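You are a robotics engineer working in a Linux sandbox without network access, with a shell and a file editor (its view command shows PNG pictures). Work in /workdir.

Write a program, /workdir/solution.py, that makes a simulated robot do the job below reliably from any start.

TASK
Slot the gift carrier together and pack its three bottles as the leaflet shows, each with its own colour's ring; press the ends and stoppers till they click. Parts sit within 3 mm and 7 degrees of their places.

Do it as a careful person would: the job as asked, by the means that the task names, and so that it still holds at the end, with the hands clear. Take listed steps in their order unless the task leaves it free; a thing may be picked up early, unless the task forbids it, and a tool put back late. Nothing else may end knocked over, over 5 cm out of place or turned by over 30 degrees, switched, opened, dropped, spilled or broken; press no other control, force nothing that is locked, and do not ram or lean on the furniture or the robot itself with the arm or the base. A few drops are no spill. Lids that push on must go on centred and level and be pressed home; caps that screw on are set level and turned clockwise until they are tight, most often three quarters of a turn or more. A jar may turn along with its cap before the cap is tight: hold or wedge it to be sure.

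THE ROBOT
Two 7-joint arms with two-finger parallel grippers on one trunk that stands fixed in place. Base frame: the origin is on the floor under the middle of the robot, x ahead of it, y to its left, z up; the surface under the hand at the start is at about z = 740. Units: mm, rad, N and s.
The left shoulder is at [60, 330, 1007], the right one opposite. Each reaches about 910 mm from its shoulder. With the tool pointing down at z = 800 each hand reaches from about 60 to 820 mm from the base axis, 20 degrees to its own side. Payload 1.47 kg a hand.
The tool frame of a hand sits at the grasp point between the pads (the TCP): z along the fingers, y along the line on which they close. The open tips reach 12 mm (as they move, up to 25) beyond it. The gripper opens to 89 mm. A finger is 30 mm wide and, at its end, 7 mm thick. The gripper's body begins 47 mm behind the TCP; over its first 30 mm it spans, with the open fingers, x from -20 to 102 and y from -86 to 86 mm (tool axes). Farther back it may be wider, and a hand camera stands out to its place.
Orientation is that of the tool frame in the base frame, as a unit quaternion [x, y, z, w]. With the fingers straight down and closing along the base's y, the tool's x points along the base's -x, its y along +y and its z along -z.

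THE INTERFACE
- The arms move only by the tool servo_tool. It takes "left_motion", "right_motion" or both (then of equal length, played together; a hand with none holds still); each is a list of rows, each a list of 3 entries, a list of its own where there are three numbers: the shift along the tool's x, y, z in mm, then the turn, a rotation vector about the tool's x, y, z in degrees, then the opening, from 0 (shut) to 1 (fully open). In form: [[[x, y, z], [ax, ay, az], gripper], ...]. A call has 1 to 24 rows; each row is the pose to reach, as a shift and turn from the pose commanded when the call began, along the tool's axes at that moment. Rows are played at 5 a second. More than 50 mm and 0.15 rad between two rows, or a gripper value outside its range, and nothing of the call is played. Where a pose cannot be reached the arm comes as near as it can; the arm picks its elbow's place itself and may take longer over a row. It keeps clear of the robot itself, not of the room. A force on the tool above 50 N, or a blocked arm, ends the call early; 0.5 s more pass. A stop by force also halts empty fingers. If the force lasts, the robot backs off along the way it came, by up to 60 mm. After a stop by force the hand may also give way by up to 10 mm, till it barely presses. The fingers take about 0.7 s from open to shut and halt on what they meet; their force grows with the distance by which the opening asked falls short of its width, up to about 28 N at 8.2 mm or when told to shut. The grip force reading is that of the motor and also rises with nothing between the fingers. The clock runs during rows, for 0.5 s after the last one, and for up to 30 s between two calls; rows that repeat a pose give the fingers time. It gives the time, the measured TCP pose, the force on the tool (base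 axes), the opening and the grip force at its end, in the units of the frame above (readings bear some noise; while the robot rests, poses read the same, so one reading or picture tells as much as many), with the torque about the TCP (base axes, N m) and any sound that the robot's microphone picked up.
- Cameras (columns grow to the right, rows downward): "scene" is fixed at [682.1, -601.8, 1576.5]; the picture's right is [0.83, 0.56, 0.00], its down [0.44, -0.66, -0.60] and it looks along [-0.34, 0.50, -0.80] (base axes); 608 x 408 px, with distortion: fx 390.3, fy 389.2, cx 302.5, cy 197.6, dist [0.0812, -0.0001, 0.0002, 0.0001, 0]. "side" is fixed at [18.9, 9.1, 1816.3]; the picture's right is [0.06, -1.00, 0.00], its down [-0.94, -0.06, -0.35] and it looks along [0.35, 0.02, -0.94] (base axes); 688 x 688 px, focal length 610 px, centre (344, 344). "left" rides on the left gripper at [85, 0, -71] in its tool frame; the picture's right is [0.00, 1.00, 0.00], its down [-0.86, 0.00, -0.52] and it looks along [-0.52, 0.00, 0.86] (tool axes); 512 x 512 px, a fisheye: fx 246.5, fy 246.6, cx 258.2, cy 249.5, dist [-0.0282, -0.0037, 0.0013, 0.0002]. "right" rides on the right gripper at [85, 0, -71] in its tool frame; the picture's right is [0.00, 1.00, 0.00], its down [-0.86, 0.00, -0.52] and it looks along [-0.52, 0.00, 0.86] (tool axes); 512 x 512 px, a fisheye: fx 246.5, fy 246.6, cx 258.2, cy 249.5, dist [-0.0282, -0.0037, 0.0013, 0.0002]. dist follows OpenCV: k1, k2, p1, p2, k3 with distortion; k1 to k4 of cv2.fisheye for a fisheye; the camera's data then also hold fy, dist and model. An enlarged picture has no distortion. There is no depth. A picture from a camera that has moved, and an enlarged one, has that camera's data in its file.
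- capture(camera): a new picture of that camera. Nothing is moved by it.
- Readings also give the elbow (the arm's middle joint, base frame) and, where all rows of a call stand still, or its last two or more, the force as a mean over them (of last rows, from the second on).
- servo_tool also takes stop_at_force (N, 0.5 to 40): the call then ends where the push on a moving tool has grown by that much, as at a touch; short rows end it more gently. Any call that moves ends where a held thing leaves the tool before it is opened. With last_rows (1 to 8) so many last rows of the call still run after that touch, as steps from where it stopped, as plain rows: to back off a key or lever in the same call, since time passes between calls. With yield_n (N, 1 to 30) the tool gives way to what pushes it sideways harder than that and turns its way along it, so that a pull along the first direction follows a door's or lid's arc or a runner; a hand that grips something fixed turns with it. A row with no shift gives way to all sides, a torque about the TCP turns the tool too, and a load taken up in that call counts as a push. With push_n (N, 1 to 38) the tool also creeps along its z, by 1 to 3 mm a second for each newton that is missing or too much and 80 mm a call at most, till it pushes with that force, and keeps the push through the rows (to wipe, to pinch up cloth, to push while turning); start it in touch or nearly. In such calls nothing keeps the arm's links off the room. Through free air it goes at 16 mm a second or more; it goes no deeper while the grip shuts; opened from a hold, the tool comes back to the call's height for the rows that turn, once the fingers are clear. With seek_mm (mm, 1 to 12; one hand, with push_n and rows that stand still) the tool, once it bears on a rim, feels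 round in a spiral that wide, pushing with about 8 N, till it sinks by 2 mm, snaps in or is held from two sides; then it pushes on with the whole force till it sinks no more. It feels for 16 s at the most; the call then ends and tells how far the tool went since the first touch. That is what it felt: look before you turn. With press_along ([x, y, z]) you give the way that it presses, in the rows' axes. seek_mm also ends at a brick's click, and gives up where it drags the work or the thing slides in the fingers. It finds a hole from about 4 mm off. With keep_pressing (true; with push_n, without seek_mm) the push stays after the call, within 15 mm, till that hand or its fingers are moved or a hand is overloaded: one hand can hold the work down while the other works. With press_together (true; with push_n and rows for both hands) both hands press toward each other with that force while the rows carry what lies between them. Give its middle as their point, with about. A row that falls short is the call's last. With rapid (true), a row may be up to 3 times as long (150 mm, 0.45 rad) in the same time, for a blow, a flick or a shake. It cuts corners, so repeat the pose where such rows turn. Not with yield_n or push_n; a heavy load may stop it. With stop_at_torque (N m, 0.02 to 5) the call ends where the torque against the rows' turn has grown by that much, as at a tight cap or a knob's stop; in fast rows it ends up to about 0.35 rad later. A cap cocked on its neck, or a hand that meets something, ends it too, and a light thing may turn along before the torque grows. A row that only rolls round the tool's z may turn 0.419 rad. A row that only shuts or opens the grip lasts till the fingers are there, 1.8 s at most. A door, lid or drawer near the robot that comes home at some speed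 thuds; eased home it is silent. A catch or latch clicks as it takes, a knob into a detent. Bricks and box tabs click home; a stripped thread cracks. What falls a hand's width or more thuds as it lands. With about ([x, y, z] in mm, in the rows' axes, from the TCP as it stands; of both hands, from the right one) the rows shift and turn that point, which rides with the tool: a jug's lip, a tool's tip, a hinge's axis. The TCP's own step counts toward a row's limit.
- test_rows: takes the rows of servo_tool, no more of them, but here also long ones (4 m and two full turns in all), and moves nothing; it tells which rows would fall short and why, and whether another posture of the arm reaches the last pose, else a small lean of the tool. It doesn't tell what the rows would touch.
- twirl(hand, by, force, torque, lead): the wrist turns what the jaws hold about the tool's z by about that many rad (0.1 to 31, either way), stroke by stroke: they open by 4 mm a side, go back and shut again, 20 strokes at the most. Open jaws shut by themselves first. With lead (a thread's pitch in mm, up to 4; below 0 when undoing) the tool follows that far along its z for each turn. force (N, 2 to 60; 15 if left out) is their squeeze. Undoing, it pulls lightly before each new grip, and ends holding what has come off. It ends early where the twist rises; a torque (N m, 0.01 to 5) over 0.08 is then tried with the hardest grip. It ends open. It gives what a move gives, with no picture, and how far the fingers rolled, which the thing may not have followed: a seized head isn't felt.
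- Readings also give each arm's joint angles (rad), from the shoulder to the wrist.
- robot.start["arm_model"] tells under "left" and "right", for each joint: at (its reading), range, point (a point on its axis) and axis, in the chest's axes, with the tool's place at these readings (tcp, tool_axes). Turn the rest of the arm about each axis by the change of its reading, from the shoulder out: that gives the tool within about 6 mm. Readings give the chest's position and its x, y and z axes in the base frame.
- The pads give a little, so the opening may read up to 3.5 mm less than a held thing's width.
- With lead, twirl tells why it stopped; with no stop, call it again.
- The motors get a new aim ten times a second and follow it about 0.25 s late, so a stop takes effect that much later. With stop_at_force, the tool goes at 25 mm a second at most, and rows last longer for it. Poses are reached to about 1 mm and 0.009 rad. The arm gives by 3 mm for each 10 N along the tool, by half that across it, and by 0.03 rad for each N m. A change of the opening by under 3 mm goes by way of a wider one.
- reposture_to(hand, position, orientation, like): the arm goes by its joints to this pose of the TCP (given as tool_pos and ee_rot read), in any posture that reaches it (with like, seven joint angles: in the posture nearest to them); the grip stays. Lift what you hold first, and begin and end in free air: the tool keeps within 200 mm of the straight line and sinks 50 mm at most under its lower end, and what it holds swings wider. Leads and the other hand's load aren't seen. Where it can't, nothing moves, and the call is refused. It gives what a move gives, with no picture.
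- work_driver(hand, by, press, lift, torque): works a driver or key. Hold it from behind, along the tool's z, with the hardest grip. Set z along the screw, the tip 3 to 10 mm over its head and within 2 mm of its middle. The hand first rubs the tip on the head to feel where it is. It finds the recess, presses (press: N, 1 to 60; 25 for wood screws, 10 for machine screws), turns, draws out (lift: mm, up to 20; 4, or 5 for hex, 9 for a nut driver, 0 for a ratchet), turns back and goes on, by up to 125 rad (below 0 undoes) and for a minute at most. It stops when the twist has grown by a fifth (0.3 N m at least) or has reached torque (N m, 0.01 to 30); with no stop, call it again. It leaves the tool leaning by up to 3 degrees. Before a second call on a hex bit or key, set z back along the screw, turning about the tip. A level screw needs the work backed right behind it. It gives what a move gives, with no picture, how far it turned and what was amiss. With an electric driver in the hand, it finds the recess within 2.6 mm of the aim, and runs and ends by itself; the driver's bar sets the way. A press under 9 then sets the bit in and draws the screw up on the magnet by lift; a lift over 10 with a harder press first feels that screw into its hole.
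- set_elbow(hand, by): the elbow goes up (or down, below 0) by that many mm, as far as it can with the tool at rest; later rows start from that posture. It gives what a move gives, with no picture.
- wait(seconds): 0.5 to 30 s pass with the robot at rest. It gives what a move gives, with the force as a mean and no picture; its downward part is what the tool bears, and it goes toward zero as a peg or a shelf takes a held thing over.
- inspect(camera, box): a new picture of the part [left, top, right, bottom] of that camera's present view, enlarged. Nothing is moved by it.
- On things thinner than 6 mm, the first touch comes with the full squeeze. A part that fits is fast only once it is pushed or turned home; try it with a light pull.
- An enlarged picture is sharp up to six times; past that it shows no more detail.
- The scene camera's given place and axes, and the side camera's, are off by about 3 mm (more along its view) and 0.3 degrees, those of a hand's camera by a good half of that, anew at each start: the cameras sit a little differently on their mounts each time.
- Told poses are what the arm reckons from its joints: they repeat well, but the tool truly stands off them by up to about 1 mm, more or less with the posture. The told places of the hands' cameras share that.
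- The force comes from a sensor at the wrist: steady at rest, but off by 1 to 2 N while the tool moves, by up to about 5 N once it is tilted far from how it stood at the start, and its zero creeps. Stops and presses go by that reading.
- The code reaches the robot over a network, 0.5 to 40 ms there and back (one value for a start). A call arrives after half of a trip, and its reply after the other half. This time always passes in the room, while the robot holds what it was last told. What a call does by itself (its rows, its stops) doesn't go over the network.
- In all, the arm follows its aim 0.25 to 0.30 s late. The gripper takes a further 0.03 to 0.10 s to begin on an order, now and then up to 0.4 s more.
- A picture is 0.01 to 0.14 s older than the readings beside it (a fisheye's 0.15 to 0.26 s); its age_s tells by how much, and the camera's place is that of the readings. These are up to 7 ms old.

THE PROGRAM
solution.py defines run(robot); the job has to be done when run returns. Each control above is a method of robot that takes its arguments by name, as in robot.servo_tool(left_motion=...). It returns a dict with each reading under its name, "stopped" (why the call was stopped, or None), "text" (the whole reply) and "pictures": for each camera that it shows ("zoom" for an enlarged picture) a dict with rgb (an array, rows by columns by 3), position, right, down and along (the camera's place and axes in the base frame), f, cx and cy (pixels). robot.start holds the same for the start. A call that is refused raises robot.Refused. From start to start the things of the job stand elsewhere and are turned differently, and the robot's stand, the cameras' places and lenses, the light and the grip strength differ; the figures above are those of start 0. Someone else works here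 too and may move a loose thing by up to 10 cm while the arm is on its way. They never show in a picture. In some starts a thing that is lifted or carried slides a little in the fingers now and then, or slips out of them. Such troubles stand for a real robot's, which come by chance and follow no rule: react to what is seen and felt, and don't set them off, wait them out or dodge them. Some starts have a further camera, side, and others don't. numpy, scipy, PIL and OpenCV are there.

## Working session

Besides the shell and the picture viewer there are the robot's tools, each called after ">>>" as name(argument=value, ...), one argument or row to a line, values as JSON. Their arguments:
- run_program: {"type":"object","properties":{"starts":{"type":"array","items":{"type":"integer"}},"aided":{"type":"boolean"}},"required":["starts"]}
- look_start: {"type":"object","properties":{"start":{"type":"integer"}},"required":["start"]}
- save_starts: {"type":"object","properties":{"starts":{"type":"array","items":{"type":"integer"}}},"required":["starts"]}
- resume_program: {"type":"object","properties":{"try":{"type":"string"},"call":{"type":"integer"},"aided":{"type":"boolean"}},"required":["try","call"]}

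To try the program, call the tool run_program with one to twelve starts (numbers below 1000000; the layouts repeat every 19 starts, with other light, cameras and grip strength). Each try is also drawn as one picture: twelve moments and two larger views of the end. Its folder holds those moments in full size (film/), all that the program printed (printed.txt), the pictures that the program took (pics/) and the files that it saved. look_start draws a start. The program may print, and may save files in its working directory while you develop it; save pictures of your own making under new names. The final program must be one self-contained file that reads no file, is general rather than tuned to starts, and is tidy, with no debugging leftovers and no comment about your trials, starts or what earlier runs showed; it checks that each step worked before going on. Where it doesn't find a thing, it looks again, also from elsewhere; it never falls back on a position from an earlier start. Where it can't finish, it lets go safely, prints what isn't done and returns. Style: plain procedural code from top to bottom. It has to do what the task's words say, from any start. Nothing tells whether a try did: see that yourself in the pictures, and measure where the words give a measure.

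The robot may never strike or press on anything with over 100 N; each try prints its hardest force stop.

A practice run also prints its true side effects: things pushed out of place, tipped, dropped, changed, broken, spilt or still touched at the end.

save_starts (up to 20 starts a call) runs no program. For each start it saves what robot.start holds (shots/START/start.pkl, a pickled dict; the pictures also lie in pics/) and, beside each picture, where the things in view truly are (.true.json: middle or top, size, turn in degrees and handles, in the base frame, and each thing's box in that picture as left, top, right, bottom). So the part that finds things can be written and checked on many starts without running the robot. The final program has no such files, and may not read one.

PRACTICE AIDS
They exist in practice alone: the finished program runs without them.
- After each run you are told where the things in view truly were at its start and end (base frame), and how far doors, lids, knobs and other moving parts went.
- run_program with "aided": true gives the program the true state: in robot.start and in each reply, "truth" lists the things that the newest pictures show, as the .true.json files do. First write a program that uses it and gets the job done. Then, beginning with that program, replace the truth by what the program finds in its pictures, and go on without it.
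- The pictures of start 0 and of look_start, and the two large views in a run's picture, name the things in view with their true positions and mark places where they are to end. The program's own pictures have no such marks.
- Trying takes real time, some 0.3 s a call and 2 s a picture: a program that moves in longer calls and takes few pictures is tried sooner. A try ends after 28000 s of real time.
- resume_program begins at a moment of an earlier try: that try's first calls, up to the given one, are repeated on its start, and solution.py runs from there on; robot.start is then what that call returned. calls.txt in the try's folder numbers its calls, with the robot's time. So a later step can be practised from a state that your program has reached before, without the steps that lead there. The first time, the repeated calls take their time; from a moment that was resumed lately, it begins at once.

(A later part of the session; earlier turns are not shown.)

View /workdir/v/m0.png

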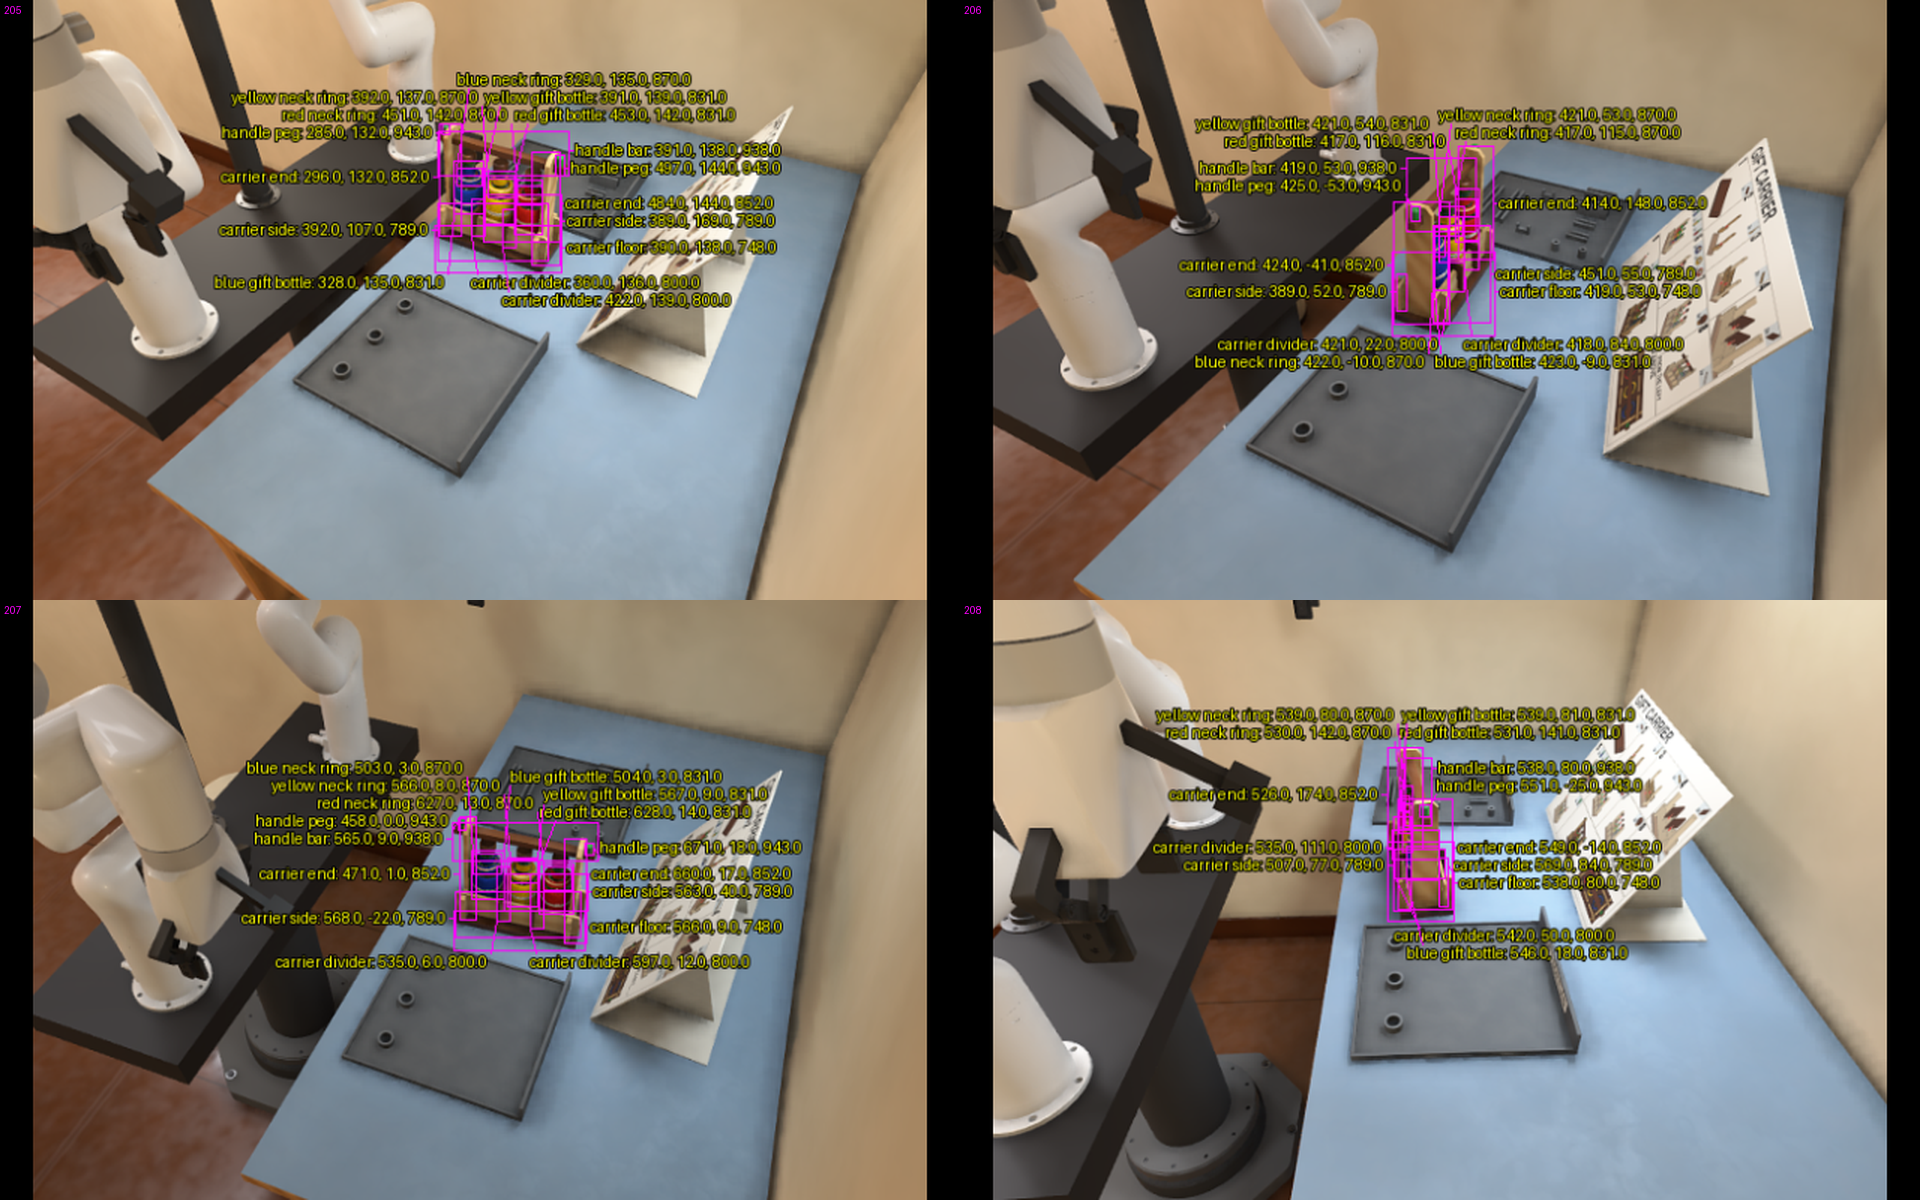

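View /workdir/v/m1.png

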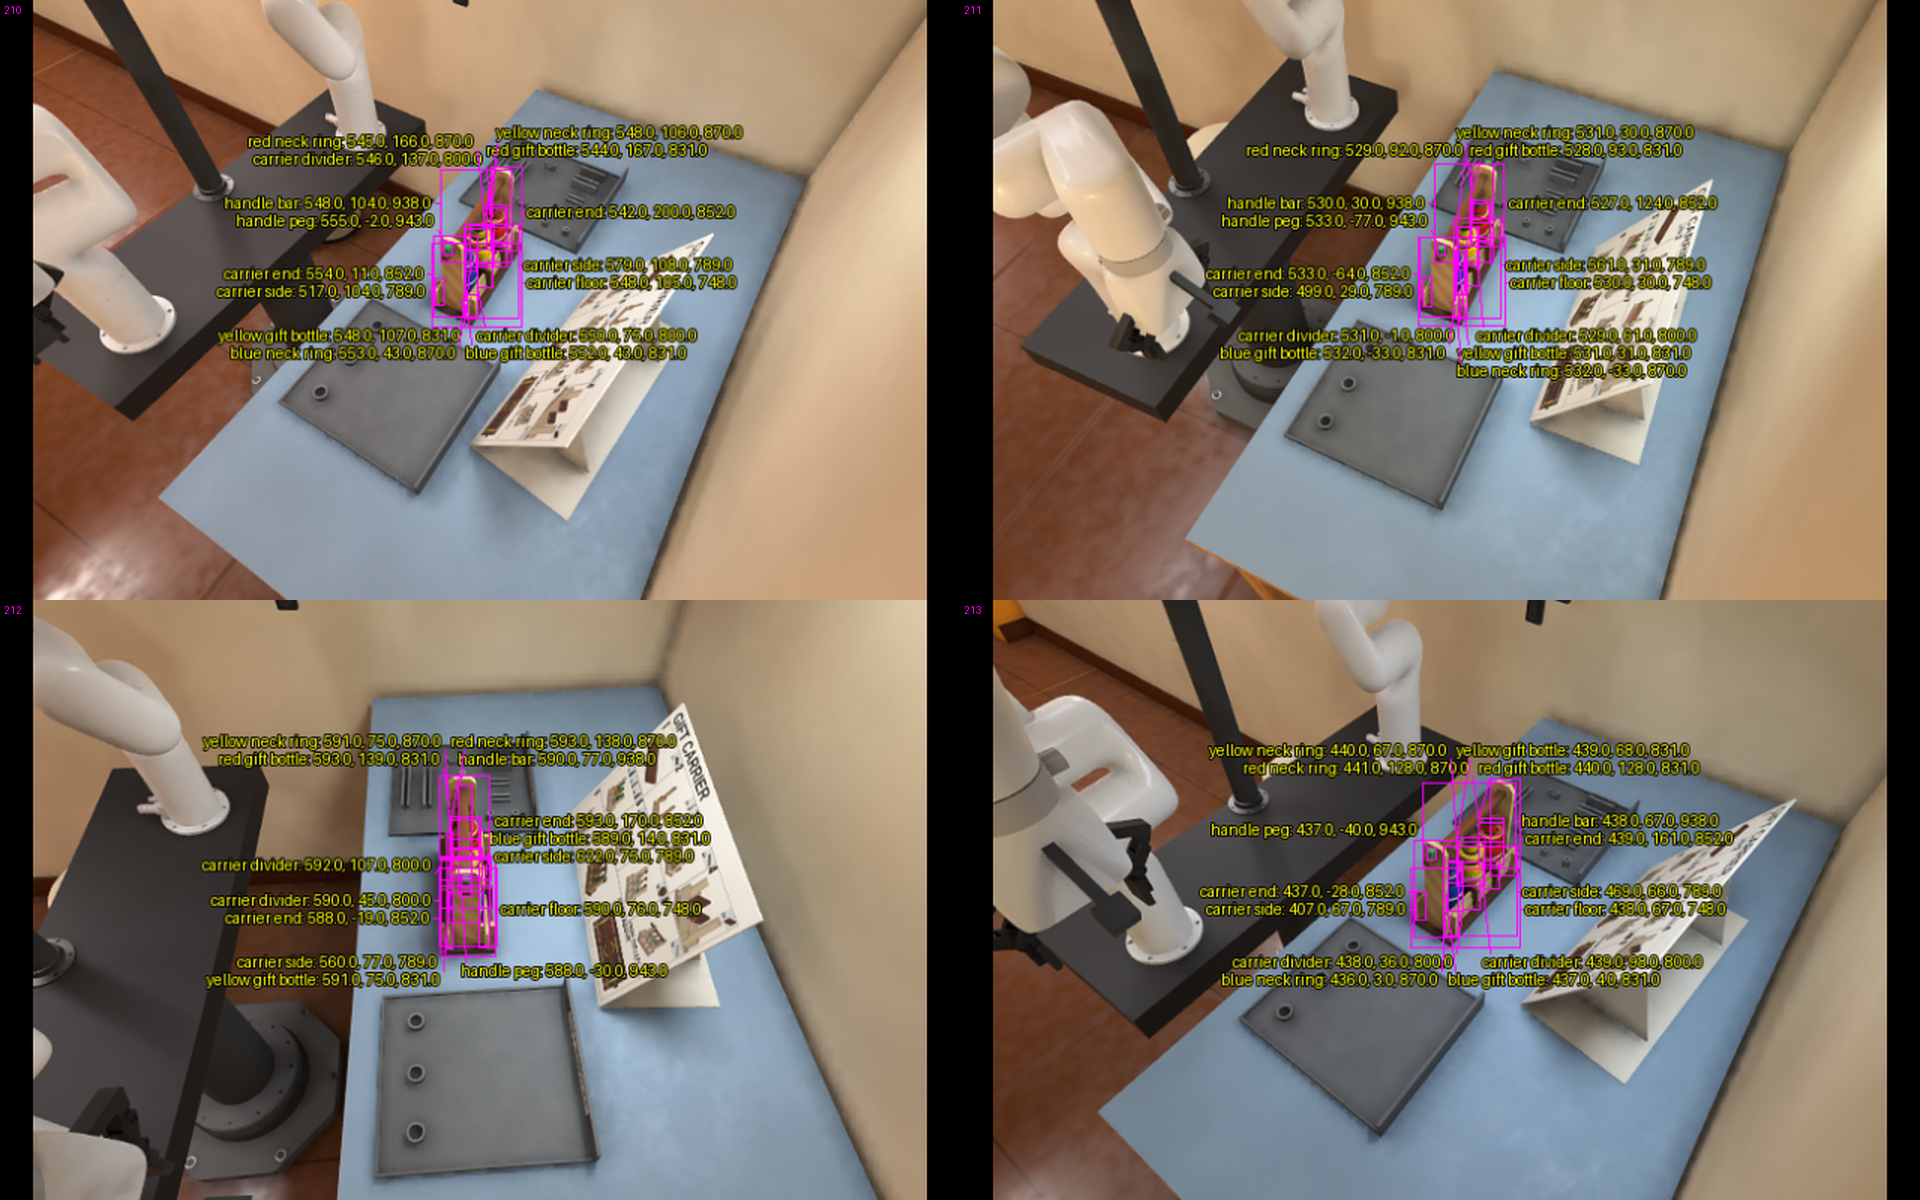

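View /workdir/v/m2.png

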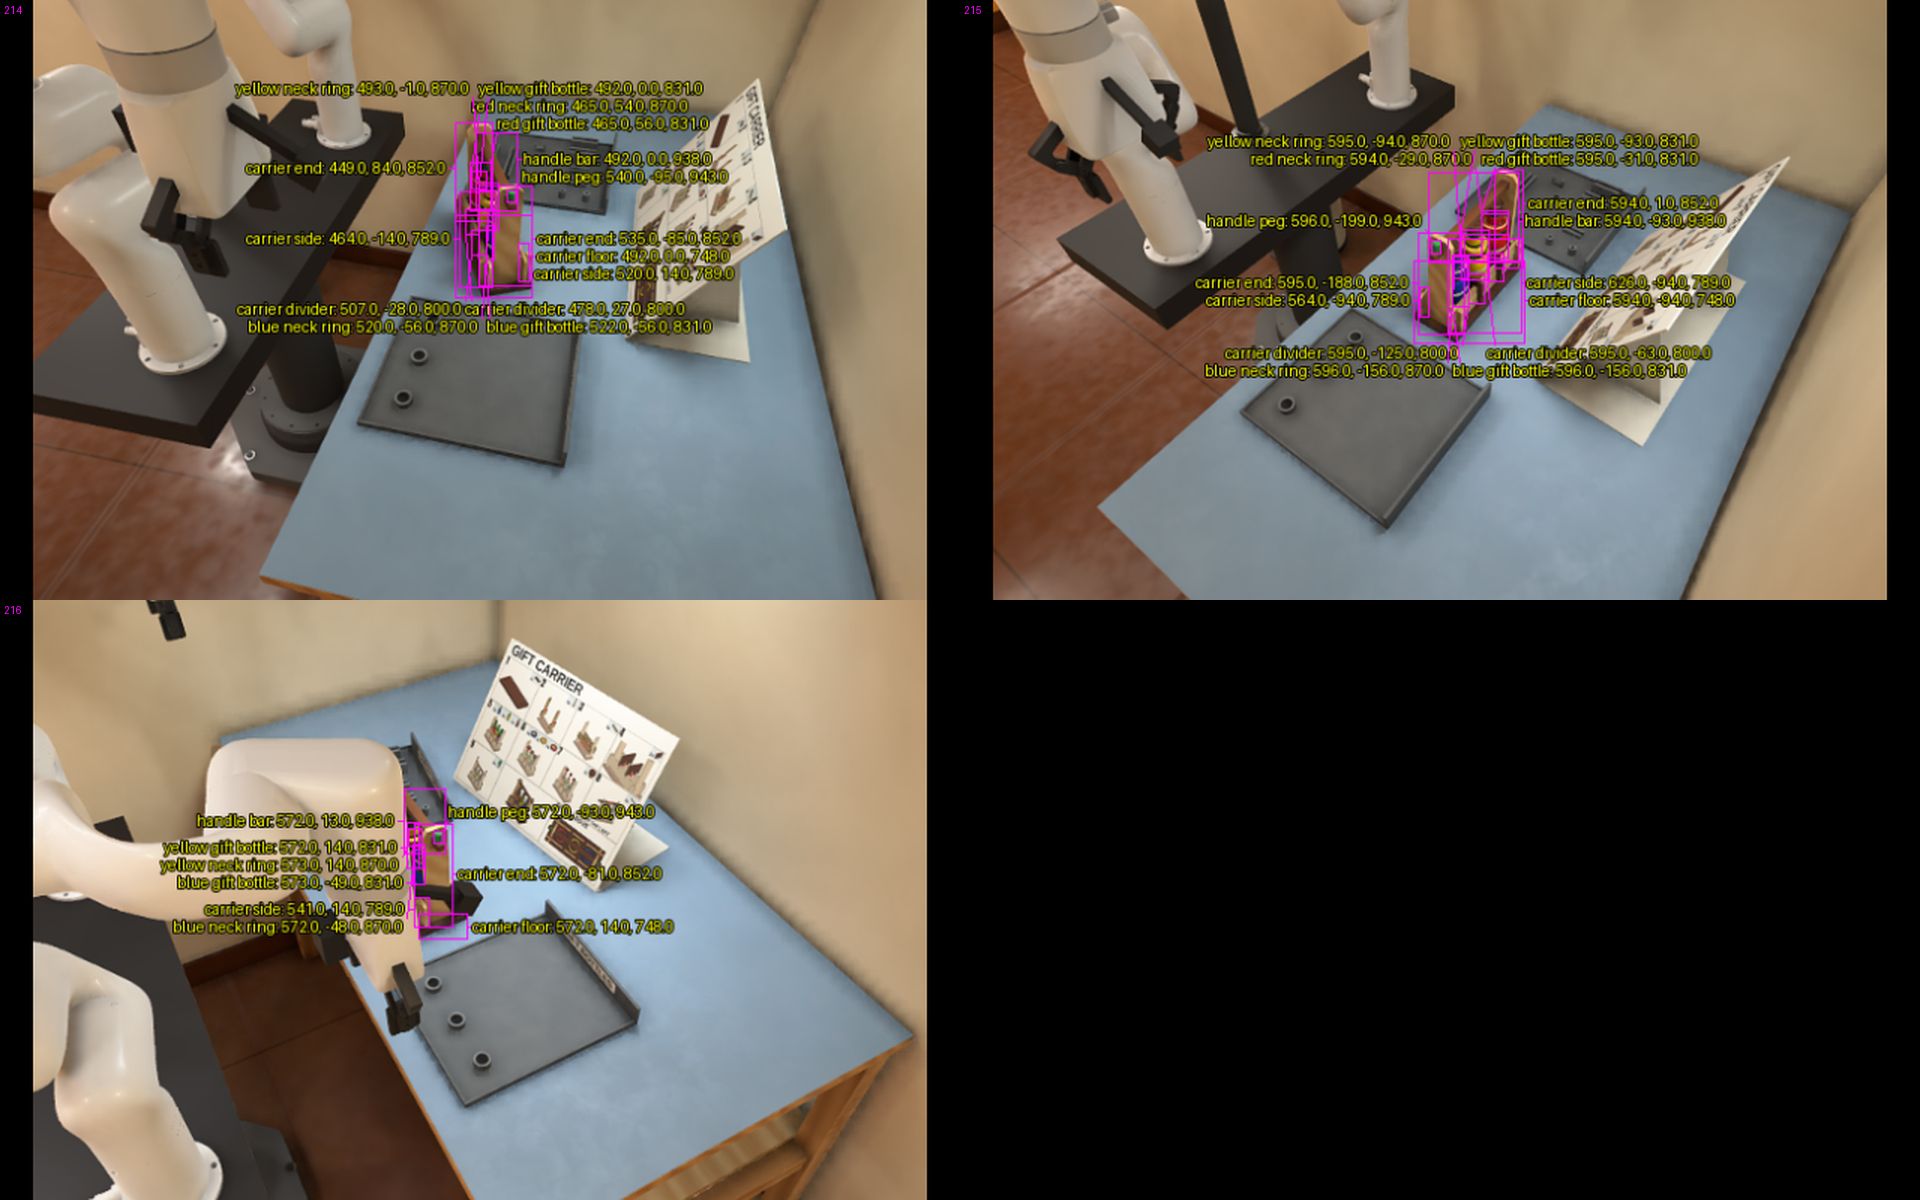

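```bash
cd /workdir; python3 - <<'E'
import numpy as np
# ends (red, blue); red/yellow/blue bottle, ring; bar
D={205:[(484,144),(296,132),(453,142),(451,142),(391,139),(392,137),(328,135),(329,135),(391,138)],
206:[(414,148),(424,-41),(417,116),(417,115),(421,54),(421,53),(423,-9),(422,-10),(419,53)],
207:[(660,17),(471,1),(628,14),(627,13),(567,9),(566,8),(504,3),(503,3),(565,9)],
208:[(526,174),(549,-14),(531,141),(530,142),(539,81),(539,80),(546,18),(np.nan,)*2,(538,80)],
210:[(542,200),(554,11),(544,167),(545,166),(548,107),(548,106),(552,43),(553,43),(548,104)],
211:[(527,124),(533,-64),(528,93),(529,92),(531,31),(531,30),(532,-33),(532,-33),(530,30)],
212:[(593,170),(588,-19),(593,139),(593,138),(591,75),(591,75),(589,14),(np.nan,)*2,(590,77)],
213:[(439,161),(437,-28),(440,128),(441,128),(439,68),(440,67),(437,4),(436,3),(438,67)],
214:[(449,84),(535,-85),(465,56),(465,54),(492,0),(493,-1),(522,-56),(520,-56),(492,0)],
215:[(594,1),(595,-188),(595,-31),(594,-29),(595,-93),(595,-94),(596,-156),(596,-156),(594,-93)],
216:[(572,108.5),(572,-81),(np.nan,)*2,(np.nan,)*2,(572,14),(573,14),(573,-49),(572,-48),(572,13)]}
for s,d in D.items():
    d=np.array(d,float); m=d[:2].mean(0); u=d[0]-d[1]; u/=np.linalg.norm(u)
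    print(s,np.linalg.norm(d[2:]-m-np.outer([62.2,62.2,0,0,-62.2,-62.2,0],u),axis=1).round(1))
E
cmp solution.py runs/049_start216/solution.py && echo "final = the file that was tried"
```

```text
205 [0.9 1.1 1.4 2.2 1.  1.4 1. ]
206 [1.3 1.4 2.1 2.1 0.8 1.4 0.5]
207 [0.6 1.3 1.5 1.1 0.9 0.9 0.5]
208 [1.3 0.3 1.8 1.5 1.  nan 0.5]
210 [0.6 1.8 1.5 0.5 0.4 1.1 1.5]
211 [0.8 1.  1.4 1.  0.8 0.8 0. ]
212 [1.6 0.9 0.7 0.7 0.7 nan 1.6]
213 [1.5 2.4 1.8 2.1 0.5 1.9 0.5]
214 [1.6 1.5 0.5 1.1 1.8 0.2 0.5]
215 [0.9 2.3 0.7 0.7 1.2 1.2 0.7]
216 [nan nan 0.2 1.  1.1 0.5 0.8]
final = the file that was tried
```

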